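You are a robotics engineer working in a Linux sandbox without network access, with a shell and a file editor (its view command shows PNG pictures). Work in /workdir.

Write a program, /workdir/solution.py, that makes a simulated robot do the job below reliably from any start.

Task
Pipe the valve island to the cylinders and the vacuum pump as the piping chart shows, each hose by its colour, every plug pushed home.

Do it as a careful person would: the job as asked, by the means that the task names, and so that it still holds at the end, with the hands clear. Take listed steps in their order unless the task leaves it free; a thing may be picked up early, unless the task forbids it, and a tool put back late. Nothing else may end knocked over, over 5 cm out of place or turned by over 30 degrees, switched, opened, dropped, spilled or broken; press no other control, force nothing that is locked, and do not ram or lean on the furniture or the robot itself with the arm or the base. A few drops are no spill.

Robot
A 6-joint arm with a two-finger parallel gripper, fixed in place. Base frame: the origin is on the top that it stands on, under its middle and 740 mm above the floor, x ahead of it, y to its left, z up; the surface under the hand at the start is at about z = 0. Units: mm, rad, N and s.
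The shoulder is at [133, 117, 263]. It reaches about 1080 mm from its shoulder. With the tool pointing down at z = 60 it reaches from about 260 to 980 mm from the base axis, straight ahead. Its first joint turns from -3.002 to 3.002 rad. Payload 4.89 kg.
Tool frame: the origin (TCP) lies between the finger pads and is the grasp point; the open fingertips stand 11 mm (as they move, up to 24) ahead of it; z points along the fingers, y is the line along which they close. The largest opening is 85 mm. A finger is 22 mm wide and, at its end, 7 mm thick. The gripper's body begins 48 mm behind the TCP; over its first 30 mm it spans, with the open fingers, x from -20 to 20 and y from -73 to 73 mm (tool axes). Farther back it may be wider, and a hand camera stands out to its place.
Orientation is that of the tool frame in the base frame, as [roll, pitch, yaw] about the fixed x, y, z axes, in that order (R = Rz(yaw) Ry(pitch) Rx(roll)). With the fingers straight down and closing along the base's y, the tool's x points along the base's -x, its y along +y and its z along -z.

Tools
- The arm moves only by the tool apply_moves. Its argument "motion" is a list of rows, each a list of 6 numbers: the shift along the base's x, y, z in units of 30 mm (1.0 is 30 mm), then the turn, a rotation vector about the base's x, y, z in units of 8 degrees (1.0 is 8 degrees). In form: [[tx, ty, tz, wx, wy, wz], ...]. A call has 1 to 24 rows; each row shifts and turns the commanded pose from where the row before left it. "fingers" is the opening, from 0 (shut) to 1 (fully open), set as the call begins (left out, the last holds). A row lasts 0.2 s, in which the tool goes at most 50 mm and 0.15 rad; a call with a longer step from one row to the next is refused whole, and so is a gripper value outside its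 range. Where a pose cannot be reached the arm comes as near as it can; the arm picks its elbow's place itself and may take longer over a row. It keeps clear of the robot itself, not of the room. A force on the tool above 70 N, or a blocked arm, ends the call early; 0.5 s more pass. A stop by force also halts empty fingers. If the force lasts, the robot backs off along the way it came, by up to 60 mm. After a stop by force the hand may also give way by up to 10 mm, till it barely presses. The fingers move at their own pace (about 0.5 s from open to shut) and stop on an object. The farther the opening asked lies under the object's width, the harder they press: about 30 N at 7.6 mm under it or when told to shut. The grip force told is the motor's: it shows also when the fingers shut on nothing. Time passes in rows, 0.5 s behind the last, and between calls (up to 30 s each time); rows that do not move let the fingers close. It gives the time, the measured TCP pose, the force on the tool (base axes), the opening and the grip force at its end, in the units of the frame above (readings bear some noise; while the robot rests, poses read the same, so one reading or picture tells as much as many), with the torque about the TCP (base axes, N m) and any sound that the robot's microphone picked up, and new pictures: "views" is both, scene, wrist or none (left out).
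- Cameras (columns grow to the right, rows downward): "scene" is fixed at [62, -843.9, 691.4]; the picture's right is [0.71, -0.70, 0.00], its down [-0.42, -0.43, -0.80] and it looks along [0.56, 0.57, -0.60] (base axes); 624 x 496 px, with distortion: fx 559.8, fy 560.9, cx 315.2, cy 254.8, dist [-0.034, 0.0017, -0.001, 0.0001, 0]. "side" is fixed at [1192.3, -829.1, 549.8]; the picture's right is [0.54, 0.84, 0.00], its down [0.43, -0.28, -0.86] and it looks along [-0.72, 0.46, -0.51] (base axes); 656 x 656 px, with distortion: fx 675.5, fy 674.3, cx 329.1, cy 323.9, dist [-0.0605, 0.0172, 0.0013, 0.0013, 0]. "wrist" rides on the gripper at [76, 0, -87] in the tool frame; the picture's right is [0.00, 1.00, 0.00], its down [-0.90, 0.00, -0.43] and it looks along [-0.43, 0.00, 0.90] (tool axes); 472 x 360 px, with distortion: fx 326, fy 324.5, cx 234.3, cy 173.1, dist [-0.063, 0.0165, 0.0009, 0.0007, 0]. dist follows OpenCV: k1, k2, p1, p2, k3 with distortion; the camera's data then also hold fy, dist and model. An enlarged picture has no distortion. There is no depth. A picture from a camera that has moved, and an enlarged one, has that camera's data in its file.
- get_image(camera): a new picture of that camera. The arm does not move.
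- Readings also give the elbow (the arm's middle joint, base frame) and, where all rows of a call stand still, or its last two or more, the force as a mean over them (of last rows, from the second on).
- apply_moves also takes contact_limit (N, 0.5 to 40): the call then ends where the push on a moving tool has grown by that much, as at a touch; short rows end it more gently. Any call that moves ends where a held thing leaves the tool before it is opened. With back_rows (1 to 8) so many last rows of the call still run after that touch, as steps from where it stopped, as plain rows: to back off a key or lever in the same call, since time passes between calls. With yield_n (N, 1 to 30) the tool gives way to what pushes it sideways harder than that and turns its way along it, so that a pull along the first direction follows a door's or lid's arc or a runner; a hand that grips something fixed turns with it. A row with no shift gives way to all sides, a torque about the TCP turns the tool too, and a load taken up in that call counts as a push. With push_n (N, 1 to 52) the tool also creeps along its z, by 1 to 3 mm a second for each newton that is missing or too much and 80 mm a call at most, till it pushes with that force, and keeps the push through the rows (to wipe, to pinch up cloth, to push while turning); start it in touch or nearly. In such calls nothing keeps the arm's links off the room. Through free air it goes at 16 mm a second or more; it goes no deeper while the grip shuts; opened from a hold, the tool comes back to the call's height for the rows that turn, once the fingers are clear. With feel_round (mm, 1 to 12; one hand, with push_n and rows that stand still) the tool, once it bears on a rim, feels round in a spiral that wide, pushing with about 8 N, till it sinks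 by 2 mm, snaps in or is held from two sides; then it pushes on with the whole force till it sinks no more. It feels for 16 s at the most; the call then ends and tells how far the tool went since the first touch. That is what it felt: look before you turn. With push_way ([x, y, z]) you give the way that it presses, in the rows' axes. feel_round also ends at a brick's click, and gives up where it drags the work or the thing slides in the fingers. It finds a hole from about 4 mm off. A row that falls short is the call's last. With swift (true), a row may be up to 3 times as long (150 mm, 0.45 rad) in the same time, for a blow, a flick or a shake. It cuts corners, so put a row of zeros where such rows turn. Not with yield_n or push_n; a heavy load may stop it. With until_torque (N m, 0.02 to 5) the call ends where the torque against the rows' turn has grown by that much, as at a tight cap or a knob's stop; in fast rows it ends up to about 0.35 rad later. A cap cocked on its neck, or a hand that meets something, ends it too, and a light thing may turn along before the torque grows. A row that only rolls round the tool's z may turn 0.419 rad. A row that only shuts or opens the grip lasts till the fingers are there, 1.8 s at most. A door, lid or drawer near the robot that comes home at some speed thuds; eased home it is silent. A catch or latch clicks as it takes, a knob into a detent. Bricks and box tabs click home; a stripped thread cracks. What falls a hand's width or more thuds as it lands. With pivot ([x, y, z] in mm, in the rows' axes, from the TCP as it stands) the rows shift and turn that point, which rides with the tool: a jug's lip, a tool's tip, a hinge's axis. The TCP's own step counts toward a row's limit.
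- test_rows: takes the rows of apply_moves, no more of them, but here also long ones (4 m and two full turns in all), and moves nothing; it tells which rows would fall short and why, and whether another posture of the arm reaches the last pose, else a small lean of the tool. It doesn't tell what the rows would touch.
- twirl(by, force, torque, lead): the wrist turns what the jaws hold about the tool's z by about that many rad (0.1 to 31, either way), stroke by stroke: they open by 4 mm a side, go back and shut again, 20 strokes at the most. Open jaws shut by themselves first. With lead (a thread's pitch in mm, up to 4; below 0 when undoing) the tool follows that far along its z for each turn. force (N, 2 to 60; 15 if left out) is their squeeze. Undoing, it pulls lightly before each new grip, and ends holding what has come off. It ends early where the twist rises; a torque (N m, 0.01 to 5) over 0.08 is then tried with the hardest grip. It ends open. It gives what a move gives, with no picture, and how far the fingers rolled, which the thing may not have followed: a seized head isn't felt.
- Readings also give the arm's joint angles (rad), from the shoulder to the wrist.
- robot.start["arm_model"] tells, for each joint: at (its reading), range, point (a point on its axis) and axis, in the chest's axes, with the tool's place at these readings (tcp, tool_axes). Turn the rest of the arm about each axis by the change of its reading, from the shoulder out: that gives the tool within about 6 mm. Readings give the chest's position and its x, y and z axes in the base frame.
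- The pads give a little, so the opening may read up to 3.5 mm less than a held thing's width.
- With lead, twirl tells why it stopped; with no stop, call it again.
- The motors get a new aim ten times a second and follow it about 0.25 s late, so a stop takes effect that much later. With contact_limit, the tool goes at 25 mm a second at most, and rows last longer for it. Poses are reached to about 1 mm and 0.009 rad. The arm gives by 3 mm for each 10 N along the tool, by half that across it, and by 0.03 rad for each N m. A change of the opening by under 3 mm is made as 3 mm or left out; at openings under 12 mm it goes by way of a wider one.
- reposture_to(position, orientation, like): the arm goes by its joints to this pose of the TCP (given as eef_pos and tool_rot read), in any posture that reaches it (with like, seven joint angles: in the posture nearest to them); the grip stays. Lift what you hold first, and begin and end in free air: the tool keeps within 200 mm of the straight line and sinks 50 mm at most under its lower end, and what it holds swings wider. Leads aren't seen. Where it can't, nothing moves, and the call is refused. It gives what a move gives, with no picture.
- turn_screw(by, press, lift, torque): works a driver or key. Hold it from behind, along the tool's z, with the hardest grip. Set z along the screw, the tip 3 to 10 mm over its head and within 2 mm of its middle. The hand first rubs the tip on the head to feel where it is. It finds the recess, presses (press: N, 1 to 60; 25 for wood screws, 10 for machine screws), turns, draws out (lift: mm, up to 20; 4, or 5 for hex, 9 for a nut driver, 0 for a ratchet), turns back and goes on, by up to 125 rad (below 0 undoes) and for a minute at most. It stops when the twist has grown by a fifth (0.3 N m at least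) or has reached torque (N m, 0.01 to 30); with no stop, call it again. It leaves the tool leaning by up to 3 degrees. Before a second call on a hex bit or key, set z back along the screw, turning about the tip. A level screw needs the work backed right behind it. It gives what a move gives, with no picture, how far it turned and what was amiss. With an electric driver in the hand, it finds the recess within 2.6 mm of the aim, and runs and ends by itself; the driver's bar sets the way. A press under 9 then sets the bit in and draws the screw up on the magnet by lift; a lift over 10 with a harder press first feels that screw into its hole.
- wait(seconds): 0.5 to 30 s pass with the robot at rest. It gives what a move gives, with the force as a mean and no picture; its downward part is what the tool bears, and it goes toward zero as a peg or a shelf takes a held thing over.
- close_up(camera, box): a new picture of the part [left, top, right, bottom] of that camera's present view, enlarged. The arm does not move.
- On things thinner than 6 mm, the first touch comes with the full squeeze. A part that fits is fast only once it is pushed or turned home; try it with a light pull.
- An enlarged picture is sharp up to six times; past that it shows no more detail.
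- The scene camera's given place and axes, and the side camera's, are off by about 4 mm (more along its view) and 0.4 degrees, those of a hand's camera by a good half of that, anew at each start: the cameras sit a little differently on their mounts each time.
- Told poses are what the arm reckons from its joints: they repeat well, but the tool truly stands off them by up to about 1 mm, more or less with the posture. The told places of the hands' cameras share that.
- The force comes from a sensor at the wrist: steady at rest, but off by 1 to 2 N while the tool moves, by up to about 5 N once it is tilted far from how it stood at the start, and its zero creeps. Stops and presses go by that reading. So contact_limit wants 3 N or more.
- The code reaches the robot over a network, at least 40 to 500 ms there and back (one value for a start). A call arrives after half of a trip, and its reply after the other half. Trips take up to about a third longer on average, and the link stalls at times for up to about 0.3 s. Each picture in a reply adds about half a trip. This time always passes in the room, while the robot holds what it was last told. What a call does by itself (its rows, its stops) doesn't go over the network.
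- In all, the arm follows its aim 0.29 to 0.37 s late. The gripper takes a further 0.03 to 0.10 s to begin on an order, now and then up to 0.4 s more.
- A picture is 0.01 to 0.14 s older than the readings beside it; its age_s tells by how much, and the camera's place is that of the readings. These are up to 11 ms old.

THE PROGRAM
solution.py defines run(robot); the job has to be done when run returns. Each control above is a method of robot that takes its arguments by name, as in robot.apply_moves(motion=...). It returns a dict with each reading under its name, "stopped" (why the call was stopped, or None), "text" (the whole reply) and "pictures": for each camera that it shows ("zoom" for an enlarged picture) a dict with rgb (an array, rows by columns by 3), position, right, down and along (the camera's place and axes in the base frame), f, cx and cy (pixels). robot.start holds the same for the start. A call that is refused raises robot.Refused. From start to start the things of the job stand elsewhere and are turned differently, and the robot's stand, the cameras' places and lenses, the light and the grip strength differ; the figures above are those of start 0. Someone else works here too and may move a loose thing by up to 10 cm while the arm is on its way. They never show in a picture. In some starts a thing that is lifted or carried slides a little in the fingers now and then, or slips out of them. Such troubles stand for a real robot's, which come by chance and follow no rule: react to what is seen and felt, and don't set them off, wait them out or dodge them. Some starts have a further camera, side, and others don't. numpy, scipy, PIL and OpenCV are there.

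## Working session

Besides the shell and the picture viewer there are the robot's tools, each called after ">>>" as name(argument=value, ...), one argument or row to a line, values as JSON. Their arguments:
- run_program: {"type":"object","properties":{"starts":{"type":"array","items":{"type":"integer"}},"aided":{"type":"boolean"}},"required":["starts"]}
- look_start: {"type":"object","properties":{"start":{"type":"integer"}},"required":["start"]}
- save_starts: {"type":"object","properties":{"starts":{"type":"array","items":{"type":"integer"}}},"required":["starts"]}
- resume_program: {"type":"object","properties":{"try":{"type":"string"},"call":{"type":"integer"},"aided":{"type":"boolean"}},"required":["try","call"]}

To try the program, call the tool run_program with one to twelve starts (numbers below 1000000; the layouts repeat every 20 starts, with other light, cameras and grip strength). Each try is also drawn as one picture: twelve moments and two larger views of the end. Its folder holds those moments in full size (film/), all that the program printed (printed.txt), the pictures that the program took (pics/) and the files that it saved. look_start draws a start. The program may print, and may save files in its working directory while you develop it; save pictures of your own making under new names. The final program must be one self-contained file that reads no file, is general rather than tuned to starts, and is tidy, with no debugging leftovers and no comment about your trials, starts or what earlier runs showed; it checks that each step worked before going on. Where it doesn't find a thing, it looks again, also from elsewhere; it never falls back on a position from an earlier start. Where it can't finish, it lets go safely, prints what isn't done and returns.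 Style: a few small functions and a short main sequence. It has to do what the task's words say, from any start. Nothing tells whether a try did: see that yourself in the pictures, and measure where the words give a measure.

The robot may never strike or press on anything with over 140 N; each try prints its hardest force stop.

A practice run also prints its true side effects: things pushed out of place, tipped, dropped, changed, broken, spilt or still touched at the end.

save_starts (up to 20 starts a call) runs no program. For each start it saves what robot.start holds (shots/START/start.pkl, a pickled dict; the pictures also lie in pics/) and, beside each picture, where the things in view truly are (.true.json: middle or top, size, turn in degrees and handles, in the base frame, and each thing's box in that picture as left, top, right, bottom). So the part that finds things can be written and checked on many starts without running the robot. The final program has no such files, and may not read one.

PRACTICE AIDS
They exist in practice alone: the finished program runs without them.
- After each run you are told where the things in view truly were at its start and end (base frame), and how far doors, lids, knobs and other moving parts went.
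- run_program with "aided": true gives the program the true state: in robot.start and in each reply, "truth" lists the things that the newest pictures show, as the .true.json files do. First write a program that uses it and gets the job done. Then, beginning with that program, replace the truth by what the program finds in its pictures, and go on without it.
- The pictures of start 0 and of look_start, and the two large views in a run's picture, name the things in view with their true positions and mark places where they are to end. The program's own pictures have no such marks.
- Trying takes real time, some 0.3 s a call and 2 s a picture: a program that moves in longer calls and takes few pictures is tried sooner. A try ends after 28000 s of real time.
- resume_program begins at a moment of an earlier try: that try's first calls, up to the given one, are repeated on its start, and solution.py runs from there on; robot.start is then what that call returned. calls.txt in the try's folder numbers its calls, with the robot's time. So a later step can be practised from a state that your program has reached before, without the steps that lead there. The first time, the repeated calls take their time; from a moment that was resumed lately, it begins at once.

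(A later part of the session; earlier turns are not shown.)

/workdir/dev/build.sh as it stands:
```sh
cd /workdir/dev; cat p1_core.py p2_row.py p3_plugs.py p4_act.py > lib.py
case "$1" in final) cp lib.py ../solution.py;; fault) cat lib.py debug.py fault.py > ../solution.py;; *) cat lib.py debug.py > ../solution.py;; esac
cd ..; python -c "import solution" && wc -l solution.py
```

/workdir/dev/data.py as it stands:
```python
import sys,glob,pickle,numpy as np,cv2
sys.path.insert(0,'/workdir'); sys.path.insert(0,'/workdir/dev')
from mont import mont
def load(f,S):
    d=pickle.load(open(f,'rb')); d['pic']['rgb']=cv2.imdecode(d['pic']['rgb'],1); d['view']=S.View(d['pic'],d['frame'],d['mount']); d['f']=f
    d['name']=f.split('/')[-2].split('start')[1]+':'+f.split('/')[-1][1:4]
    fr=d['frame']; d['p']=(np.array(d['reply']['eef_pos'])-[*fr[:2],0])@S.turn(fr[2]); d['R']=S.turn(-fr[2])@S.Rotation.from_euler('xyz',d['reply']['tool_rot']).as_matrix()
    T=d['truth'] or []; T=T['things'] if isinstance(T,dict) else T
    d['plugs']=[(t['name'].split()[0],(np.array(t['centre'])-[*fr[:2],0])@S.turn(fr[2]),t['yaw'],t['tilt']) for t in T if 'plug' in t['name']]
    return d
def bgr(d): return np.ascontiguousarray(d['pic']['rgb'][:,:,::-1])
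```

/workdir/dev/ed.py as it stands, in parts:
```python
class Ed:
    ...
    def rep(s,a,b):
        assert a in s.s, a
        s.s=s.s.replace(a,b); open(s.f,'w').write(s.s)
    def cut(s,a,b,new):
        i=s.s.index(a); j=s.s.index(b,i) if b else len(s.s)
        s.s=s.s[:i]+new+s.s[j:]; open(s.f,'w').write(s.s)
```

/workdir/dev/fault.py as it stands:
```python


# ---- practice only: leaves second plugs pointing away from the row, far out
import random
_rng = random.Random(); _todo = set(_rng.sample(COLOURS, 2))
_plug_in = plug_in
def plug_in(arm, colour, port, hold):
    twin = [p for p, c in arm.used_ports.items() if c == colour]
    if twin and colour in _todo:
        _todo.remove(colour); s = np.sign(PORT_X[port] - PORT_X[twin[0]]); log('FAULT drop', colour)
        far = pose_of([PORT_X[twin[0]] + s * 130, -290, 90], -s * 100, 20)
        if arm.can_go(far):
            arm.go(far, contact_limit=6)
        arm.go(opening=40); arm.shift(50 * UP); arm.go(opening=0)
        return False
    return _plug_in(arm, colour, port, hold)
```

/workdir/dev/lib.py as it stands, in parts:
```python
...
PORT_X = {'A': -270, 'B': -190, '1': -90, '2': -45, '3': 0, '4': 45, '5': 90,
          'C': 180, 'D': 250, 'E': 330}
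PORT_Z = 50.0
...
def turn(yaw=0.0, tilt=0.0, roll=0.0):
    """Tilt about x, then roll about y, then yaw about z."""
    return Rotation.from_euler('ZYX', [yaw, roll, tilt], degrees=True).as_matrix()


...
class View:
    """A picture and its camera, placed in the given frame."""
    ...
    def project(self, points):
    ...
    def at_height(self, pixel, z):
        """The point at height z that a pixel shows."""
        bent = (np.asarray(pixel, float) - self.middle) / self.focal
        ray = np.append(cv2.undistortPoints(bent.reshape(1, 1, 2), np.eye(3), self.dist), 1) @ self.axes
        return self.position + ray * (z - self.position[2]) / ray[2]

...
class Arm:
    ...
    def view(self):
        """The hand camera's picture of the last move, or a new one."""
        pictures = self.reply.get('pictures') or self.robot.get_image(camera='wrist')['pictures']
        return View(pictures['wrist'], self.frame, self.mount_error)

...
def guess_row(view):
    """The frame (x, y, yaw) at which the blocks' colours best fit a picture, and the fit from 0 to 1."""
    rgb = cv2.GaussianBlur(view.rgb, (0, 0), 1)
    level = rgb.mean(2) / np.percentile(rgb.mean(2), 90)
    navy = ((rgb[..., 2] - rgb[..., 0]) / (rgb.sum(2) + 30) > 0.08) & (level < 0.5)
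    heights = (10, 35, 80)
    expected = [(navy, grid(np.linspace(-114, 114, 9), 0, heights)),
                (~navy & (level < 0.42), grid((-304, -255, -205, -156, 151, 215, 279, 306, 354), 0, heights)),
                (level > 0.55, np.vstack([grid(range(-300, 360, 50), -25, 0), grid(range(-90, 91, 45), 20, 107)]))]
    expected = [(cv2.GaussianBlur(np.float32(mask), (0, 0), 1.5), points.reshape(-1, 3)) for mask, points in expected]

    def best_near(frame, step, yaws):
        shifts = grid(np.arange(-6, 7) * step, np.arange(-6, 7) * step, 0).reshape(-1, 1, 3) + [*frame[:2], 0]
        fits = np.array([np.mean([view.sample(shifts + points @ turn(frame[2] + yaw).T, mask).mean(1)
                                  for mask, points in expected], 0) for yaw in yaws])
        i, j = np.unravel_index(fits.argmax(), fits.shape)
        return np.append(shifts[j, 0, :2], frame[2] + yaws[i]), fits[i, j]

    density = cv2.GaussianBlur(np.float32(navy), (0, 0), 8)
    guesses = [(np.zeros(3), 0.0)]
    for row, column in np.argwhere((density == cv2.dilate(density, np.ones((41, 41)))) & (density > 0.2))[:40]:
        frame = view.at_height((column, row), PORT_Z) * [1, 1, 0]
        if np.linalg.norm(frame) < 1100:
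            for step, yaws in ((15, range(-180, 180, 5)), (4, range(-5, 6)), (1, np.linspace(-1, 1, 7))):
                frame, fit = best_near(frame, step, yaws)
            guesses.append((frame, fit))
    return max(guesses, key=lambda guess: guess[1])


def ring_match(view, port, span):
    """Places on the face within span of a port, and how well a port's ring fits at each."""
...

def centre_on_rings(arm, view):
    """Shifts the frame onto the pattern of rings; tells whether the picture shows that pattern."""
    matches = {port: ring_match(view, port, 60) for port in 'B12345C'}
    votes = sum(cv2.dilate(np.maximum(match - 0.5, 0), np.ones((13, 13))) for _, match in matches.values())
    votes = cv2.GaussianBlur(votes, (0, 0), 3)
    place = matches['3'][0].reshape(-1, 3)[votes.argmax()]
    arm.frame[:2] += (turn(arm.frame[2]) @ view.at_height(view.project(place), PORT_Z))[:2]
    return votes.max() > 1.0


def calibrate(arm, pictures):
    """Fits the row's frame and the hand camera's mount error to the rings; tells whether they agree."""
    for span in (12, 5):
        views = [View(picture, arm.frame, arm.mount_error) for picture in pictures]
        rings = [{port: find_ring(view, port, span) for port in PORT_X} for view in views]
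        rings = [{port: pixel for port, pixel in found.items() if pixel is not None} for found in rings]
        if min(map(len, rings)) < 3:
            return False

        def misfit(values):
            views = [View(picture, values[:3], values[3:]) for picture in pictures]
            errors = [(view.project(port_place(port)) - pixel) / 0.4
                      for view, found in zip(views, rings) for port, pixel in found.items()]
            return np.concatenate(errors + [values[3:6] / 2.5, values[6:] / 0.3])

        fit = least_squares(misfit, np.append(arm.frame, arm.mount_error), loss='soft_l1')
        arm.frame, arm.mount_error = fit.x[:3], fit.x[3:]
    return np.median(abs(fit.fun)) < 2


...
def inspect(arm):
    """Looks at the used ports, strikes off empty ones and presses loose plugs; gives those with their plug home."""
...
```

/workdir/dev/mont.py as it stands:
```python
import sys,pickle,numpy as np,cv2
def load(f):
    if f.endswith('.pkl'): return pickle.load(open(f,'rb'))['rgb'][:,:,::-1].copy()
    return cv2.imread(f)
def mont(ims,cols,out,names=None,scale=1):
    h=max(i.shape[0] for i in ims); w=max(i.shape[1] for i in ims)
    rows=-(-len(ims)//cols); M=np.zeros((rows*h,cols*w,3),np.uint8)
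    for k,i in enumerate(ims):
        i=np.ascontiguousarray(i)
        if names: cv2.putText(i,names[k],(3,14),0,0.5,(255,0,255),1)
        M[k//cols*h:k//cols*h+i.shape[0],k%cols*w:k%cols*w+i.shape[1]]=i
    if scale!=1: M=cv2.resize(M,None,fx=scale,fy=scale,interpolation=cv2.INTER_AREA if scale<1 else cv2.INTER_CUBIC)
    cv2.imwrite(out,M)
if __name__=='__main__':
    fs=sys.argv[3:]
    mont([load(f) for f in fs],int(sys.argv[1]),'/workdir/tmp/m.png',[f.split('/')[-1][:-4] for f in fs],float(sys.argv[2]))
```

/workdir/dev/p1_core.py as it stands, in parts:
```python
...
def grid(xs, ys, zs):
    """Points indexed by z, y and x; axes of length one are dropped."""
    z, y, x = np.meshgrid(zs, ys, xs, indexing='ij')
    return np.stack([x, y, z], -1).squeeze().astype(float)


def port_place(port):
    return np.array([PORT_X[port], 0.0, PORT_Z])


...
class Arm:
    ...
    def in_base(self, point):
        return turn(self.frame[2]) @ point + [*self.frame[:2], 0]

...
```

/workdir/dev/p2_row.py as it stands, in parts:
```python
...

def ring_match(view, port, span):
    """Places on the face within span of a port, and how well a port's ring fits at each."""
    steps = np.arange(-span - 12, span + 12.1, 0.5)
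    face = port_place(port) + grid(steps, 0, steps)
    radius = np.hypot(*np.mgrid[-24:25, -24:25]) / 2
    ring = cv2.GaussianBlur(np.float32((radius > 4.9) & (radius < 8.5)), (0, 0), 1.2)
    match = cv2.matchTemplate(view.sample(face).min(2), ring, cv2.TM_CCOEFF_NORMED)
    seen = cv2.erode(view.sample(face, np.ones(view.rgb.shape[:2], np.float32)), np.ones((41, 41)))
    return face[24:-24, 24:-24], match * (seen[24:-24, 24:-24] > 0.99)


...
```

```bash
cd /workdir/dev; cat ed.py; python - <<'E'
from ed import Ed
e=Ed('p2_row.py')
e.cut('def centre_on_rings','def calibrate','''def centre_on_rings(arm, view):
    """Shifts the frame onto the valve island's rings; tells whether the picture shows all five of them."""
    places, match = ring_match(view, '3', 220)
    peaks = places[(match == cv2.dilate(match, np.ones((21, 21)))) & (match > 0.55)]
    rings = np.array([view.at_height(pixel, PORT_Z) for pixel in view.project(peaks)])
    for middle in rings:
        if all(np.linalg.norm(rings - middle - [PORT_X[port], 0, 0], axis=1).min() < 7 for port in '12345'):
            arm.frame[:2] += (turn(arm.frame[2]) @ middle)[:2]
            return True
    return False


''')
E
grep -n "def centre_on_rings" -A16 p2_row.py; sh build.sh
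cat > t_row.py <<'E'
from data import *
import lib as S, time
class A: pass
rng=np.random.default_rng(0); bad=0;n=0;miss=0
for run in sorted(glob.glob('/workdir/runs/0*')):
    fs=sorted(glob.glob(run+'/v0[01]*_wrist.pkl'))
    if not fs: continue
    try: ds=[load(f,S) for f in fs]
    except Exception as e: continue
    ds0=[d for d in ds if 'find_ports' in d['who']]
    rest=[d for d in ds if 'find_ports' not in d['who']]
    if not ds0 or not rest: continue
    true=rest[0]['frame'].copy()
    if 'start101' in run: true=np.array([550,-190,0.])
    d=ds0[0]; out=[]
    for k in range(6):
        a=A(); a.frame=d['frame']+(rng.uniform(-1,1,3)*[40,35,2] if k else 0); a.mount_error=np.zeros(6)
        f0=a.frame.copy()
        v=S.View(d['pic'],a.frame); t=time.time()
        ok=S.centre_on_rings(a,v); t=time.time()-t; e=a.frame-true
        ok2=ok and S.calibrate(a,[d['pic']]); n+=1
        miss+=not ok2; bad+=ok2 and np.abs(a.frame-true).max()>12
        if k==0 or not ok2: out.append('%s%s %s->%s'%('+' if ok else '-','+' if ok2 else '-',np.round(f0-true,0),np.round(a.frame-true,1)))
    print(run.split('/')[-1],'%.2f'%t,*out)
print(n,miss,bad)
E
python t_row.py
```

```text
class Ed:
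    def __init__(s,f): s.f='/workdir/dev/'+f; s.s=open(s.f).read()
    def rep(s,a,b):
        assert a in s.s, a
        s.s=s.s.replace(a,b); open(s.f,'w').write(s.s)
    def cut(s,a,b,new):
        i=s.s.index(a); j=s.s.index(b,i) if b else len(s.s)
        s.s=s.s[:i]+new+s.s[j:]; open(s.f,'w').write(s.s)
53:def centre_on_rings(arm, view):
54-    """Shifts the frame onto the valve island's rings; tells whether the picture shows all five of them."""
55-    places, match = ring_match(view, '3', 220)
56-    peaks = places[(match == cv2.dilate(match, np.ones((21, 21)))) & (match > 0.55)]
57-    rings = np.array([view.at_height(pixel, PORT_Z) for pixel in view.project(peaks)])
58-    for middle in rings:
59-        if all(np.linalg.norm(rings - middle - [PORT_X[port], 0, 0], axis=1).min() < 7 for port in '12345'):
60-            arm.frame[:2] += (turn(arm.frame[2]) @ middle)[:2]
61-            return True
62-    return False
63-
64-
65-def calibrate(arm, pictures):
66-    """Fits the row's frame and the hand camera's mount error to the rings; tells whether they agree."""
67-    for span in (12, 5):
68-        views = [View(picture, arm.frame, arm.mount_error) for picture in pictures]
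69-        rings = [{port: find_ring(view, port, span) for port in PORT_X} for view in views]
944 solution.py
005_start0 0.16 ++ [8. 7. 1.]->[ 0.4 -2.  -0.1] -- [-31.  29.   3.]->[-31.2  28.6   2.9]
005_start10 0.16 ++ [ 6.  6. -0.]->[-4.  -1.8 -0. ] -- [-20.  31.   0.]->[-19.9  31.3   0.1]
005_start17 0.15 ++ [-5.  6.  0.]->[-1.1 -0.7 -0.1] -- [-6. 33.  2.]->[-6. 33.  2.]
005_start19 0.15 ++ [-16. -12.   1.]->[ 0.7  0.7 -0.2]
005_start6 0.16 ++ [-1.  9.  0.]->[ 3.   1.  -0.2] -- [-25.  40.  -0.]->[-24.6  40.   -0.4] -- [-5. 41.  0.]->[-5.3 40.9  0.2]
005_start9 0.15 ++ [ 7. -3.  0.]->[-0.2  0.6 -0.1]
007_start2 0.15 ++ [ 0. -5.  0.]->[-0.1  1.5 -0.3]
007_start9 0.15 ++ [ 6. -3.  0.]->[-0.6  0.7 -0.1]
008_start0 0.15 ++ [7. 6. 1.]->[ 0.4 -2.3 -0.1]
008_start10 0.16 ++ [ 6.  6. -0.]->[-3.3 -2.  -0. ] -- [14. 30. -2.]->[13.6 30.1 -1.6] -- [-1. 34. -2.]->[-1.4 34.4 -2. ]
008_start12 0.16 ++ [-0. 16.  0.]->[ 2.2  2.2 -0.2] -- [-1. 50.  1.]->[-1.1 49.8  1.2]
008_start13 0.17 ++ [-5. -4.  0.]->[-1.6  1.1 -0.1]
008_start15 0.15 ++ [ 14. -15.   1.]->[-3.7  2.8 -0.1] -- [ 16. -44.   3.]->[ 15.6 -43.8   2.5]
008_start16 0.16 ++ [6. 4. 0.]->[-1.2  0.2 -0. ]
008_start17 0.15 ++ [-5.  6.  0.]->[-1.3 -0.6 -0.2] -- [16. 35. -1.]->[16.3 34.8 -1.3]
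008_start6 0.16 ++ [-1.  9.  0.]->[ 2.5  0.7 -0.2]
009_start1 0.15 ++ [ 7.  7. -1.]->[-0.5 -0.7 -0.1] -- [-18.  39.   1.]->[-18.1  39.    0.7] -- [20. 36. -2.]->[19.7 35.5 -2.3]
009_start13 0.18 ++ [-5. -4.  0.]->[-1.7  1.  -0.1]
009_start14 0.20 ++ [3. 2. 1.]->[-2.1  2.  -0. ]
009_start16 0.16 ++ [6. 4. 0.]->[-1.2  0.2 -0.1]
009_start18 0.15 ++ [-10.   4.   1.]->[-1.3  3.1 -0.2]
009_start8 0.16 ++ [15.  3. -1.]->[-0.2 -1.4 -0.2]
010_start22 0.15 ++ [-5. -1.  0.]->[ 1.   1.1 -0.1]
010_start23 0.15 ++ [-23.  -1.   1.]->[ 1.  -0.5  0.3] -- [-32.  33.   3.]->[-31.8  33.3   2.9]
010_start24 0.14 ++ [-3. -3.  0.]->[-0.8 -0.7 -0.1]
010_start25 0.15 ++ [-0. -2. -0.]->[ 0.4  1.1 -0. ]
010_start27 0.15 ++ [-17.  -2.   0.]->[-1.1  0.1 -0.1]
010_start29 0.16 ++ [-9. -6.  0.]->[-1.1  0.5 -0.3]
010_start31 0.14 ++ [6. 5. 0.]->[-1.9  1.6 -0.1]
010_start39 0.15 ++ [-10.  -1.   0.]->[-2.  -0.2  0.1]
011_start40 0.15 ++ [18. 20. -0.]->[-1.5  1.1  0.1] -- [34. 45.  0.]->[34.5 44.5  0.3] -- [48. 48. -2.]->[47.7 48.1 -2.2]
011_start41 0.15 ++ [ 6. -6. -0.]->[ 0.5 -0.3 -0.1]
011_start43 0.17 ++ [-3. -0.  0.]->[ 1.1 -0.2 -0.1]
011_start47 0.19 ++ [-4. -5. -0.]->[-1.   0.2  0. ]
011_start48 0.15 ++ [16. -4. -0.]->[ 0.7 -2.7 -0.2]
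011_start52 0.15 ++ [0. 2. 0.]->[ 1.5 -2.  -0. ]
011_start53 0.18 ++ [-15.  -3.  -1.]->[ 1.8 -0.4 -0.1]
011_start56 0.15 ++ [ 2. 19.  0.]->[ 1.4 -2.4 -0.2] -- [-17.  45.  -1.]->[-16.8  44.5  -0.7] -- [-25.  41.  -2.]->[-24.8  40.7  -1.7]
012_start60 0.15 ++ [-3. -4.  0.]->[1.8 1.2 0. ]
012_start63 0.16 ++ [-3. 16.  0.]->[-0.8  0.2 -0.1] -- [-5. 44.  0.]->[-4.7 43.8  0.3] -- [-17.  43.  -0.]->[-17.2  43.5  -0.5]
012_start66 0.16 ++ [ 1. 16.  1.]->[ 0.6  2.3 -0.2] -- [-38.  32.   1.]->[-38.5  31.9   1.2]
012_start70 0.18 ++ [-17.  -0.   0.]->[-1.5 -0.1 -0.3]
012_start74 0.14 ++ [-9. 19. -0.]->[-1.6  3.6  0. ] -- [-27.  50.  -2.]->[-26.7  49.7  -2.1]
012_start75 0.15 ++ [-14. -15.   1.]->[ 0.3 -2.5 -0.1]
012_start77 0.14 ++ [-16.  -6.  -0.]->[ 0.4  4.  -0.1] -- [ 20. -39.  -2.]->[ 20.  -38.9  -1.8]
012_start78 0.14 ++ [-11.   0.   0.]->[-1.3  0.2 -0.1]
014_start101 0.14 ++ [-48. -18.   0.]->[-0.5 -3.1 -0.2]
014_start104 0.14 ++ [-3.  8.  1.]->[ 0.5 -1.8 -0.4] -- [-28.  38.  -1.]->[-27.5  38.4  -0.5] -- [-6. 31.  1.]->[-6.1 31.4  0.8]
014_start114 0.15 ++ [-4.  5.  1.]->[ 1.2 -1.6 -0.1]
294 24 0
```

```bash
cd /workdir/dev; python - <<'E'
from ed import Ed
e=Ed('p2_row.py')
e.cut('def centre_on_rings','def calibrate','''def centre_on_rings(arm, view):
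    """Shifts the frame onto the valve island's rings; tells whether the picture shows all five of them."""
    for depth in (0, -30, 30, -60, 60):
        places, match = ring_match(view, np.array([0, depth, PORT_Z]), 220)
        peaks = places[(match == cv2.dilate(match, np.ones((21, 21)))) & (match > 0.55)]
        rings = np.array([view.at_height(pixel, PORT_Z) for pixel in view.project(peaks)])
        for middle in rings:
            if all(np.linalg.norm(rings - middle - [PORT_X[port], 0, 0], axis=1).min() < 7 for port in '12345'):
                arm.frame[:2] = arm.in_base(middle)[:2]
                return True
    return False


''')
e.rep('''def ring_match(view, port, span):
    """Places on the face within span of a port, and how well a port's ring fits at each."""''','''def ring_match(view, middle, span):
    """Places on an upright face within span of its middle, and how well a port's ring fits at each."""''')
e.rep("face = port_place(port) + grid(steps, 0, steps)","face = middle + grid(steps, 0, steps)")
e.rep("ring_match(view, port, span)\n    if","ring_match(view, port_place(port), span)\n    if")
E
sh build.sh; sed -i 's/\[40,35,2\]/[60,55,2]/' t_row.py; python t_row.py | awk '{ if (NF<5 || /-- |\+- /) print }'
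```

```text
945 solution.pyTraceback (most recent call last):
  File "/workdir/dev/t_row.py", line 20, in <module>
    ok=S.centre_on_rings(a,v); t=time.time()-t; e=a.frame-true
  File "/workdir/dev/lib.py", line 280, in centre_on_rings
    arm.frame[:2] = arm.in_base(middle)[:2]
                    ^^^^^^^^^^^
AttributeError: 'A' object has no attribute 'in_base'
```

>>> save_starts(
  starts=[1001,1022,1043,1064,1085,1106,1127,1148,1169,1190,1211,1232,1253,1274,1295,1316,1337,1358,1379,1400],
)

```text
shots/1001: start.pkl, pics/000_scene.true.json, pics/000_wrist.true.json, pics/000_side.true.json
shots/1022: start.pkl, pics/000_scene.true.json, pics/000_wrist.true.json, pics/000_side.true.json
shots/1043: start.pkl, pics/000_scene.true.json, pics/000_wrist.true.json, pics/000_side.true.json
shots/1064: start.pkl, pics/000_scene.true.json, pics/000_wrist.true.json, pics/000_side.true.json
shots/1085: start.pkl, pics/000_scene.true.json, pics/000_wrist.true.json, pics/000_side.true.json
shots/1106: start.pkl, pics/000_scene.true.json, pics/000_wrist.true.json, pics/000_side.true.json
shots/1127: start.pkl, pics/000_scene.true.json, pics/000_wrist.true.json, pics/000_side.true.json
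shots/1148: start.pkl, pics/000_scene.true.json, pics/000_wrist.true.json, pics/000_side.true.json
shots/1169: start.pkl, pics/000_scene.true.json, pics/000_wrist.true.json, pics/000_side.true.json
shots/1190: start.pkl, pics/000_scene.true.json, pics/000_wrist.true.json, pics/000_side.true.json
shots/1211: start.pkl, pics/000_scene.true.json, pics/000_wrist.true.json, pics/000_side.true.json
shots/1232: start.pkl, pics/000_scene.true.json, pics/000_wrist.true.json, pics/000_side.true.json
shots/1253: start.pkl, pics/000_scene.true.json, pics/000_wrist.true.json, pics/000_side.true.json
shots/1274: start.pkl, pics/000_scene.true.json, pics/000_wrist.true.json, pics/000_side.true.json
shots/1295: start.pkl, pics/000_scene.true.json, pics/000_wrist.true.json, pics/000_side.true.json
shots/1316: start.pkl, pics/000_scene.true.json, pics/000_wrist.true.json, pics/000_side.true.json
shots/1337: start.pkl, pics/000_scene.true.json, pics/000_wrist.true.json, pics/000_side.true.json
shots/1358: start.pkl, pics/000_scene.true.json, pics/000_wrist.true.json, pics/000_side.true.json
shots/1379: start.pkl, pics/000_scene.true.json, pics/000_wrist.true.json, pics/000_side.true.json
shots/1400: start.pkl, pics/000_scene.true.json, pics/000_wrist.true.json, pics/000_side.true.json
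```

```bash
cd /workdir/dev; sed -i 's/^class A: pass/class A: in_base=S.Arm.in_base/' t_row.py; python t_row.py | awk '{ if (NF<5 || /-- |\+- /) print }'
cat > t_guess.py <<'E'
from data import *
import lib as S, json, time
np.set_printoptions(precision=0,suppress=True)
ims=[];names=[]
for s in sorted(int(p.split('/')[-1]) for p in glob.glob('/workdir/shots/*')):
    if s<int(sys.argv[1]): continue
    st=pickle.load(open('/workdir/shots/%d/start.pkl'%s,'rb'))
    T=json.load(open('/workdir/shots/%d/pics/000_scene.true.json'%s)); T=T['things'] if isinstance(T,dict) else T
    v=[t for t in T if 'valve' in t['name']]
    out=[]
    for c in ('scene','side'):
        if c in st['pictures']:
            t=time.time(); f,fit=S.guess_row(S.View(st['pictures'][c])); t=time.time()-t
            ctr=v[0].get('centre',v[0].get('top')) if v else [0,0,0]
            out.append('%s %s %.2f %.1fs'%(c,f-[ctr[0],ctr[1]-40,0],fit,t))
    print(s,v[0]['name'] if v else None,*out,flush=True)
    ims.append(np.ascontiguousarray(st['pictures']['scene']['rgb'][:,:,::-1])); names.append(str(s))
mont(ims[-20:],5,'/workdir/tmp/m.png',names,0.5)
E
python t_guess.py 1000
```

```text
294 0 0
1001 None scene [ 545. -141.   -1.] 0.86 0.2s side [ 558. -135.    0.] 0.85 0.2s
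1022 None scene [ 427. -243.   -1.] 0.73 0.2s side [ 461. -254.    0.] 0.88 0.1s
1043 None scene [ 542. -246.    1.] 0.84 0.3s side [ 562. -254.    0.] 0.85 0.3s
1064 None scene [ 509. -208.    0.] 0.86 0.2s side [ 498. -201.    0.] 0.86 0.2s
1085 None scene [ 494. -213.    0.] 0.85 0.1s side [ 475. -220.    1.] 0.85 0.2s
1106 None scene [ 400. -230.    1.] 0.85 0.2s side [ 411. -239.    0.] 0.88 0.2s
1127 None scene [ 556. -137.    0.] 0.89 0.3s side [ 556. -145.    0.] 0.86 0.1s
1148 None scene [ 547. -148.    0.] 0.88 0.3s side [ 532. -149.   -0.] 0.87 0.3s
1169 None scene [ 594. -198.    1.] 0.85 0.1s side [ 609. -203.    0.] 0.87 0.2s
1190 None scene [550. -94.   0.] 0.85 0.3s side [560. -99.  -0.] 0.80 0.2s
1211 None scene [ 487. -145.    0.] 0.89 0.1s side [ 492. -154.    0.] 0.88 0.3s
1232 None scene [ 504. -190.   -1.] 0.85 0.2s side [ 500. -191.    0.] 0.88 0.1s
1253 None scene [ 546. -156.    0.] 0.80 0.2s side [ 556. -149.   -0.] 0.84 0.2s
1274 None scene [ 539. -241.    1.] 0.92 0.1s side [ 560. -245.    0.] 0.93 0.2s
1295 None scene [551. -96.   0.] 0.85 0.1s side [536. -97.   0.] 0.82 0.1s
1316 None scene [ 556. -250.    0.] 0.72 0.1s side [ 551. -240.   -0.] 0.84 0.3s
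1337 None scene [ 491. -250.    0.] 0.89 0.1s side [ 506. -254.    0.] 0.91 0.3s
1358 None scene [ 512. -131.    0.] 0.72 0.2s side [ 500. -148.    0.] 0.90 0.2s
1379 None scene [ 583. -246.    1.] 0.84 0.2s side [ 609. -249.    0.] 0.88 0.2s
1400 None scene [ 552. -140.    0.] 0.81 0.2s side [ 542. -144.   -0.] 0.87 0.1s
```

View /workdir/tmp/m.png

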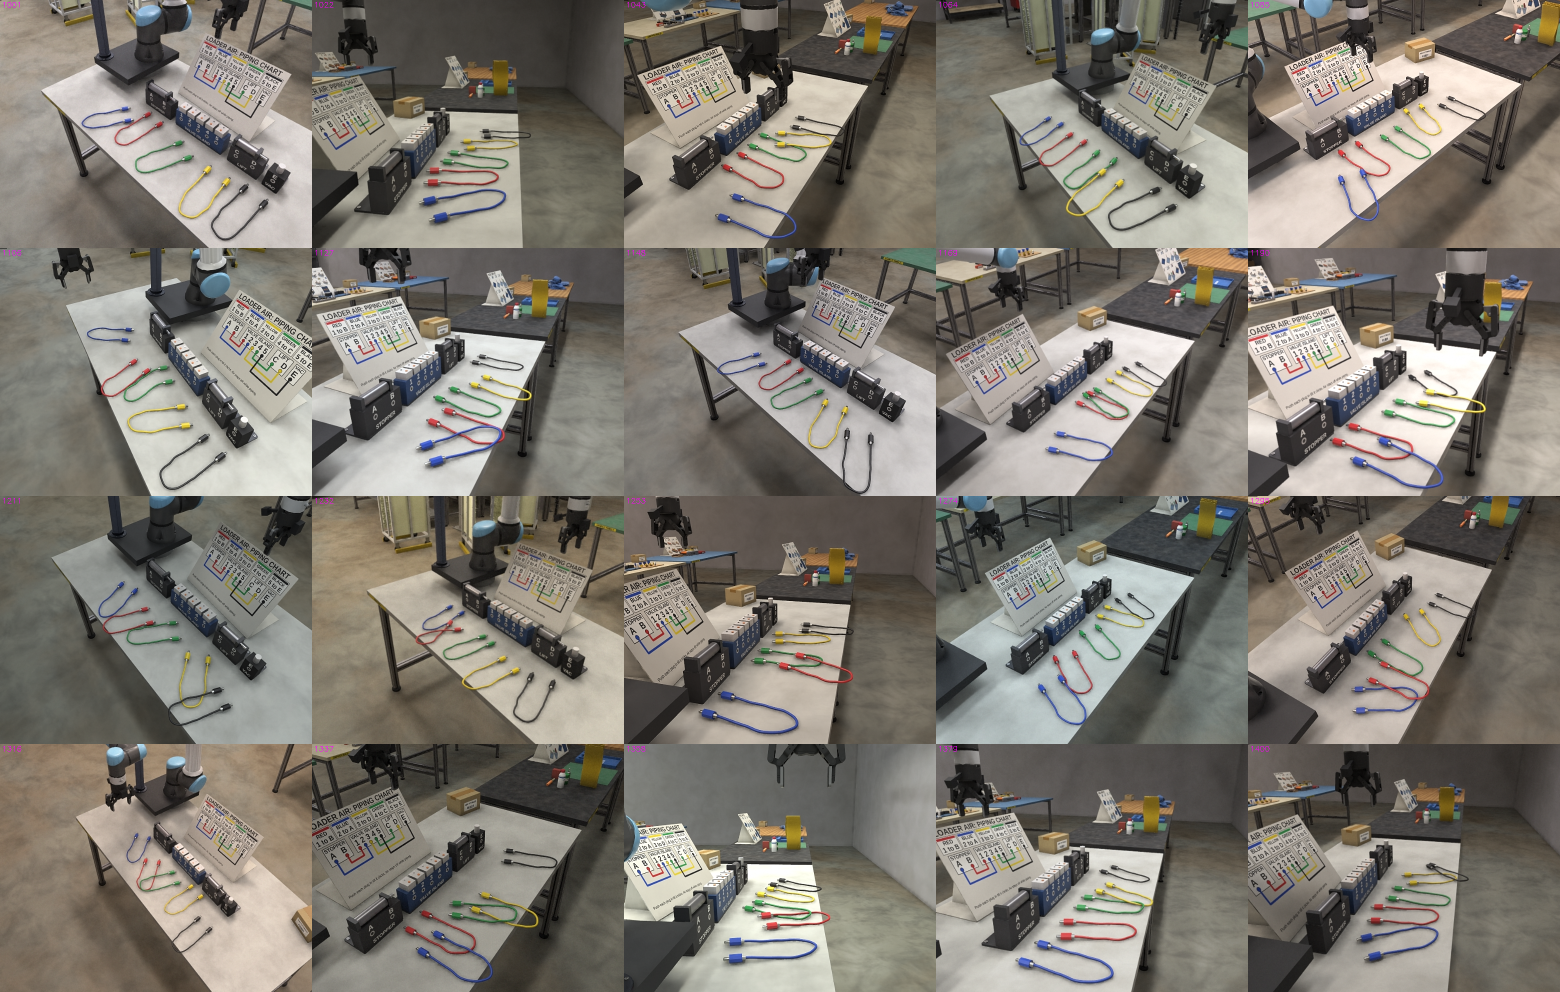

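>>> save_starts(
  starts=[2000,2001,2002,2003,2004,2005,2006,2007,2008,2009,2010,2011,2012,2013,2014,2015,2016,2017,2018,2019],
)

```text
shots/2000: start.pkl, pics/000_scene.true.json, pics/000_wrist.true.json, pics/000_side.true.json
shots/2001: start.pkl, pics/000_scene.true.json, pics/000_wrist.true.json, pics/000_side.true.json
shots/2002: start.pkl, pics/000_scene.true.json, pics/000_wrist.true.json, pics/000_side.true.json
shots/2003: start.pkl, pics/000_scene.true.json, pics/000_wrist.true.json, pics/000_side.true.json
shots/2004: start.pkl, pics/000_scene.true.json, pics/000_wrist.true.json, pics/000_side.true.json
shots/2005: start.pkl, pics/000_scene.true.json, pics/000_wrist.true.json, pics/000_side.true.json
shots/2006: start.pkl, pics/000_scene.true.json, pics/000_wrist.true.json, pics/000_side.true.json
shots/2007: start.pkl, pics/000_scene.true.json, pics/000_wrist.true.json, pics/000_side.true.json
shots/2008: start.pkl, pics/000_scene.true.json, pics/000_wrist.true.json, pics/000_side.true.json
shots/2009: start.pkl, pics/000_scene.true.json, pics/000_wrist.true.json, pics/000_side.true.json
shots/2010: start.pkl, pics/000_scene.true.json, pics/000_wrist.true.json, pics/000_side.true.json
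shots/2011: start.pkl, pics/000_scene.true.json, pics/000_wrist.true.json, pics/000_side.true.json
shots/2012: start.pkl, pics/000_scene.true.json, pics/000_wrist.true.json, pics/000_side.true.json
shots/2013: start.pkl, pics/000_scene.true.json, pics/000_wrist.true.json, pics/000_side.true.json
shots/2014: start.pkl, pics/000_scene.true.json, pics/000_wrist.true.json, pics/000_side.true.json
shots/2015: start.pkl, pics/000_scene.true.json, pics/000_wrist.true.json, pics/000_side.true.json
shots/2016: start.pkl, pics/000_scene.true.json, pics/000_wrist.true.json, pics/000_side.true.json
shots/2017: start.pkl, pics/000_scene.true.json, pics/000_wrist.true.json, pics/000_side.true.json
shots/2018: start.pkl, pics/000_scene.true.json, pics/000_wrist.true.json, pics/000_side.true.json
shots/2019: start.pkl, pics/000_scene.true.json, pics/000_wrist.true.json, pics/000_side.true.json
```

>>> save_starts(
  starts=[2020,2021,2022,2023,2024,2025,2026,2027,2028,2029,2030,2031,2032,2033,2034,2035,2036,2037,2038,2039],
)

```text
shots/2020: start.pkl, pics/000_scene.true.json, pics/000_wrist.true.json, pics/000_side.true.json
shots/2021: start.pkl, pics/000_scene.true.json, pics/000_wrist.true.json, pics/000_side.true.json
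shots/2022: start.pkl, pics/000_scene.true.json, pics/000_wrist.true.json, pics/000_side.true.json
shots/2023: start.pkl, pics/000_scene.true.json, pics/000_wrist.true.json, pics/000_side.true.json
shots/2024: start.pkl, pics/000_scene.true.json, pics/000_wrist.true.json, pics/000_side.true.json
shots/2025: start.pkl, pics/000_scene.true.json, pics/000_wrist.true.json, pics/000_side.true.json
shots/2026: start.pkl, pics/000_scene.true.json, pics/000_wrist.true.json, pics/000_side.true.json
shots/2027: start.pkl, pics/000_scene.true.json, pics/000_wrist.true.json, pics/000_side.true.json
shots/2028: start.pkl, pics/000_scene.true.json, pics/000_wrist.true.json, pics/000_side.true.json
shots/2029: start.pkl, pics/000_scene.true.json, pics/000_wrist.true.json, pics/000_side.true.json
shots/2030: start.pkl, pics/000_scene.true.json, pics/000_wrist.true.json, pics/000_side.true.json
shots/2031: start.pkl, pics/000_scene.true.json, pics/000_wrist.true.json, pics/000_side.true.json
shots/2032: start.pkl, pics/000_scene.true.json, pics/000_wrist.true.json, pics/000_side.true.json
shots/2033: start.pkl, pics/000_scene.true.json, pics/000_wrist.true.json, pics/000_side.true.json
shots/2034: start.pkl, pics/000_scene.true.json, pics/000_wrist.true.json, pics/000_side.true.json
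shots/2035: start.pkl, pics/000_scene.true.json, pics/000_wrist.true.json, pics/000_side.true.json
shots/2036: start.pkl, pics/000_scene.true.json, pics/000_wrist.true.json, pics/000_side.true.json
shots/2037: start.pkl, pics/000_scene.true.json, pics/000_wrist.true.json, pics/000_side.true.json
shots/2038: start.pkl, pics/000_scene.true.json, pics/000_wrist.true.json, pics/000_side.true.json
shots/2039: start.pkl, pics/000_scene.true.json, pics/000_wrist.true.json, pics/000_side.true.json
```

>>> save_starts(
  starts=[2040,2041,2042,2043,2044,2045,2046,2047,2048,2049,2050,2051,2052,2053,2054,2055,2056,2057,2058,2059],
)

```text
shots/2040: start.pkl, pics/000_scene.true.json, pics/000_wrist.true.json, pics/000_side.true.json
shots/2041: start.pkl, pics/000_scene.true.json, pics/000_wrist.true.json, pics/000_side.true.json
shots/2042: start.pkl, pics/000_scene.true.json, pics/000_wrist.true.json, pics/000_side.true.json
shots/2043: start.pkl, pics/000_scene.true.json, pics/000_wrist.true.json, pics/000_side.true.json
shots/2044: start.pkl, pics/000_scene.true.json, pics/000_wrist.true.json, pics/000_side.true.json
shots/2045: start.pkl, pics/000_scene.true.json, pics/000_wrist.true.json, pics/000_side.true.json
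shots/2046: start.pkl, pics/000_scene.true.json, pics/000_wrist.true.json, pics/000_side.true.json
shots/2047: start.pkl, pics/000_scene.true.json, pics/000_wrist.true.json, pics/000_side.true.json
shots/2048: start.pkl, pics/000_scene.true.json, pics/000_wrist.true.json, pics/000_side.true.json
shots/2049: start.pkl, pics/000_scene.true.json, pics/000_wrist.true.json, pics/000_side.true.json
shots/2050: start.pkl, pics/000_scene.true.json, pics/000_wrist.true.json, pics/000_side.true.json
shots/2051: start.pkl, pics/000_scene.true.json, pics/000_wrist.true.json, pics/000_side.true.json
shots/2052: start.pkl, pics/000_scene.true.json, pics/000_wrist.true.json, pics/000_side.true.json
shots/2053: start.pkl, pics/000_scene.true.json, pics/000_wrist.true.json, pics/000_side.true.json
shots/2054: start.pkl, pics/000_scene.true.json, pics/000_wrist.true.json, pics/000_side.true.json
shots/2055: start.pkl, pics/000_scene.true.json, pics/000_wrist.true.json, pics/000_side.true.json
shots/2056: start.pkl, pics/000_scene.true.json, pics/000_wrist.true.json, pics/000_side.true.json
shots/2057: start.pkl, pics/000_scene.true.json, pics/000_wrist.true.json, pics/000_side.true.json
shots/2058: start.pkl, pics/000_scene.true.json, pics/000_wrist.true.json, pics/000_side.true.json
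shots/2059: start.pkl, pics/000_scene.true.json, pics/000_wrist.true.json, pics/000_side.true.json
```

>>> save_starts(
  starts=[2060,2061,2062,2063,2064,2065,2066,2067,2068,2069,2070,2071,2072,2073,2074,2075,2076,2077,2078,2079],
)

```text
shots/2060: start.pkl, pics/000_scene.true.json, pics/000_wrist.true.json, pics/000_side.true.json
shots/2061: start.pkl, pics/000_scene.true.json, pics/000_wrist.true.json, pics/000_side.true.json
shots/2062: start.pkl, pics/000_scene.true.json, pics/000_wrist.true.json, pics/000_side.true.json
shots/2063: start.pkl, pics/000_scene.true.json, pics/000_wrist.true.json, pics/000_side.true.json
shots/2064: start.pkl, pics/000_scene.true.json, pics/000_wrist.true.json, pics/000_side.true.json
shots/2065: start.pkl, pics/000_scene.true.json, pics/000_wrist.true.json, pics/000_side.true.json
shots/2066: start.pkl, pics/000_scene.true.json, pics/000_wrist.true.json, pics/000_side.true.json
shots/2067: start.pkl, pics/000_scene.true.json, pics/000_wrist.true.json, pics/000_side.true.json
shots/2068: start.pkl, pics/000_scene.true.json, pics/000_wrist.true.json, pics/000_side.true.json
shots/2069: start.pkl, pics/000_scene.true.json, pics/000_wrist.true.json, pics/000_side.true.json
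shots/2070: start.pkl, pics/000_scene.true.json, pics/000_wrist.true.json, pics/000_side.true.json
shots/2071: start.pkl, pics/000_scene.true.json, pics/000_wrist.true.json, pics/000_side.true.json
shots/2072: start.pkl, pics/000_scene.true.json, pics/000_wrist.true.json, pics/000_side.true.json
shots/2073: start.pkl, pics/000_scene.true.json, pics/000_wrist.true.json, pics/000_side.true.json
shots/2074: start.pkl, pics/000_scene.true.json, pics/000_wrist.true.json, pics/000_side.true.json
shots/2075: start.pkl, pics/000_scene.true.json, pics/000_wrist.true.json, pics/000_side.true.json
shots/2076: start.pkl, pics/000_scene.true.json, pics/000_wrist.true.json, pics/000_side.true.json
shots/2077: start.pkl, pics/000_scene.true.json, pics/000_wrist.true.json, pics/000_side.true.json
shots/2078: start.pkl, pics/000_scene.true.json, pics/000_wrist.true.json, pics/000_side.true.json
shots/2079: start.pkl, pics/000_scene.true.json, pics/000_wrist.true.json, pics/000_side.true.json
```

```bash
cd /workdir/dev; cat > t_guess.py <<'E'
from data import *
import lib as S, json, time
np.set_printoptions(precision=0,suppress=True)
L={0:(550,-190),1:(550,-190),2:(450,-290),3:(550,-290),4:(500,-240),5:(500,-240),6:(400,-290),7:(550,-190),8:(550,-190),9:(600,-240),10:(550,-140),11:(500,-190),12:(500,-240),13:(550,-190),14:(550,-290),15:(550,-140),16:(550,-290),17:(500,-290),18:(500,-190),19:(600,-290)}
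ims=[];names=[];E=[];noside=0
for s in sorted(int(p.split('/')[-1]) for p in glob.glob('/workdir/shots/*')):
    if s<int(sys.argv[1]): continue
    st=pickle.load(open('/workdir/shots/%d/start.pkl'%s,'rb')); noside+='side' not in st['pictures']
    for c in ('scene','side'):
        if c in st['pictures']:
            f,fit=S.guess_row(S.View(st['pictures'][c])); e=f-[*L[s%20],0]; E.append([*abs(e),fit])
            if abs(e[:2]).max()>27 or abs(e[2])>2 or fit<0.72:
                print(s,c,e,'%.2f'%fit,flush=True)
                ims.append(cv2.resize(np.ascontiguousarray(st['pictures'][c]['rgb'][:,:,::-1]),(624,496))); names.append(str(s))
np.set_printoptions(precision=2); print(len(E),noside,np.percentile(E,[0,5,50,95,100],axis=0))
if ims: mont(ims[-12:],4,'/workdir/tmp/m.png',names,0.6)
E
python t_guess.py 0
```

```text
2003 scene [-48.  -2.   0.] 0.76
2008 scene [-35.  -9.   0.] 0.85
2015 side [ 32. -22.  -0.] 0.91
2018 scene [-37. -10.   0.] 0.82
2020 side [10. 28.  0.] 0.88
2024 scene [-8. 23. -0.] 0.66
2025 side [31. -6. -1.] 0.82
2030 side [-39.  -5.   0.] 0.73
2043 scene [-48.  -2.   0.] 0.74
2070 scene [24. 11. -1.] 0.65
2077 scene [-20.  17.   0.] 0.70
2079 scene [-40. -13.   0.] 0.78
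240 0 [[ 0.05  0.08  0.    0.65]
 [ 0.67  0.39  0.    0.75]
 [ 6.46  4.62  0.33  0.86]
 [24.3  16.38  1.    0.92]
 [48.33 27.77  1.67  0.95]]
```

```bash
cd /workdir/dev; cat > t_guess2.py <<'E'
from data import *
import lib as S, inspect
src=inspect.getsource(S.guess_row).replace("return max(guesses, key=lambda guess: guess[1])","return guesses"); exec(src,S.__dict__)
np.set_printoptions(precision=0,suppress=True)
L={0:(550,-190),1:(550,-190),2:(450,-290),3:(550,-290),4:(500,-240),5:(500,-240),6:(400,-290),7:(550,-190),8:(550,-190),9:(600,-240),10:(550,-140),11:(500,-190),12:(500,-240),13:(550,-190),14:(550,-290),15:(550,-140),16:(550,-290),17:(500,-290),18:(500,-190),19:(600,-290)}
F=[];W=[]
for s in sorted(int(p.split('/')[-1]) for p in glob.glob('/workdir/shots/*')):
    st=pickle.load(open('/workdir/shots/%d/start.pkl'%s,'rb'))
    for c in ('scene','side','wrist'):
        G=S.guess_row(S.View(st['pictures'][c]))
        bad=[(fit,f-[*L[s%20],0]) for f,fit in G if abs(f[:2]-L[s%20]).max()>80 or abs(f[2])>6]
        good=max([fit for f,fit in G if not(abs(f[:2]-L[s%20]).max()>80 or abs(f[2])>6)],default=0)
        b=max(bad,key=lambda b:b[0]); (W if c=='wrist' else F).append((b[0],good))
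        if b[0]>0.6: print(s,c,'%.2f %.2f'%(good,b[0]),b[1])
np.set_printoptions(precision=2); print(np.percentile(F,[50,90,99,100],axis=0)); print(np.percentile(W,[10,50,90,99,100],axis=0))
E
python t_guess2.py
```

```text
1001 wrist 0.00 0.64 [  -3.   47. -180.]
1253 side 0.84 0.63 [-104.    7.   -3.]
1337 side 0.91 0.62 [  21. -457.  -16.]
2001 wrist 0.00 0.63 [  -3.   46. -179.]
2014 wrist 0.00 0.68 [ -15.   49. -180.]
2016 wrist 0.00 0.65 [  -3.   44. -181.]
2031 side 0.89 0.61 [-1027.   772.   120.]
2033 side 0.89 0.67 [-114.    5.   -2.]
2037 scene 0.86 0.62 [-648.  774.  127.]
2038 wrist 0.00 0.61 [   1.   40. -180.]
2039 wrist 0.58 0.62 [  -3.   45. -180.]
2045 side 0.92 0.62 [-247. -364.  -10.]
2046 scene 0.86 0.64 [-416.  680.  114.]
2047 scene 0.91 0.72 [-857.  107.  -20.]
2050 wrist 0.00 0.64 [  -8.   45. -181.]
2054 side 0.82 0.63 [-1374.  1072.   -23.]
2058 scene 0.91 0.64 [-767.  109.  -22.]
2059 wrist 0.00 0.64 [  -7.   48. -181.]
2060 wrist 0.00 0.63 [  -3.   48. -181.]
2064 wrist 0.00 0.64 [   0.   43. -180.]
2069 wrist 0.00 0.78 [  -2.   46. -180.]
2070 wrist 0.00 0.68 [  -3.   43. -179.]
2071 wrist 0.00 0.62 [   2.   43. -181.]
2076 scene 0.88 0.62 [-648.  669.  120.]
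[[0.46 0.86]
 [0.57 0.91]
 [0.64 0.94]
 [0.72 0.95]]
[[0.   0.  ]
 [0.45 0.  ]
 [0.61 0.59]
 [0.68 0.67]
 [0.78 0.71]]
```

```bash
cd /workdir/dev; cat > v_guess.py <<'E'
from data import *
import lib as S
ims=[];names=[]
for s in sys.argv[1:]:
    st=pickle.load(open('/workdir/shots/%s/start.pkl'%s,'rb')); v=S.View(st['pictures']['scene'])
    rgb = cv2.GaussianBlur(v.rgb, (0, 0), 1)
    level = rgb.mean(2) / np.percentile(rgb.mean(2), 90)
    navy = ((rgb[..., 2] - rgb[..., 0]) / (rgb.sum(2) + 30) > 0.08) & (level < 0.5)
    m=np.uint8(np.dstack([navy,level>0.55,~navy&(level<0.42)]))*200
    ims+=[np.ascontiguousarray(st['pictures']['scene']['rgb'][:,:,::-1]),m]; names+=[s,s]
mont(ims,4,'/workdir/tmp/m.png',names,0.6)
E
python v_guess.py 2024 2070 2077 2047 2003 1316
```

```text
(no output)
```

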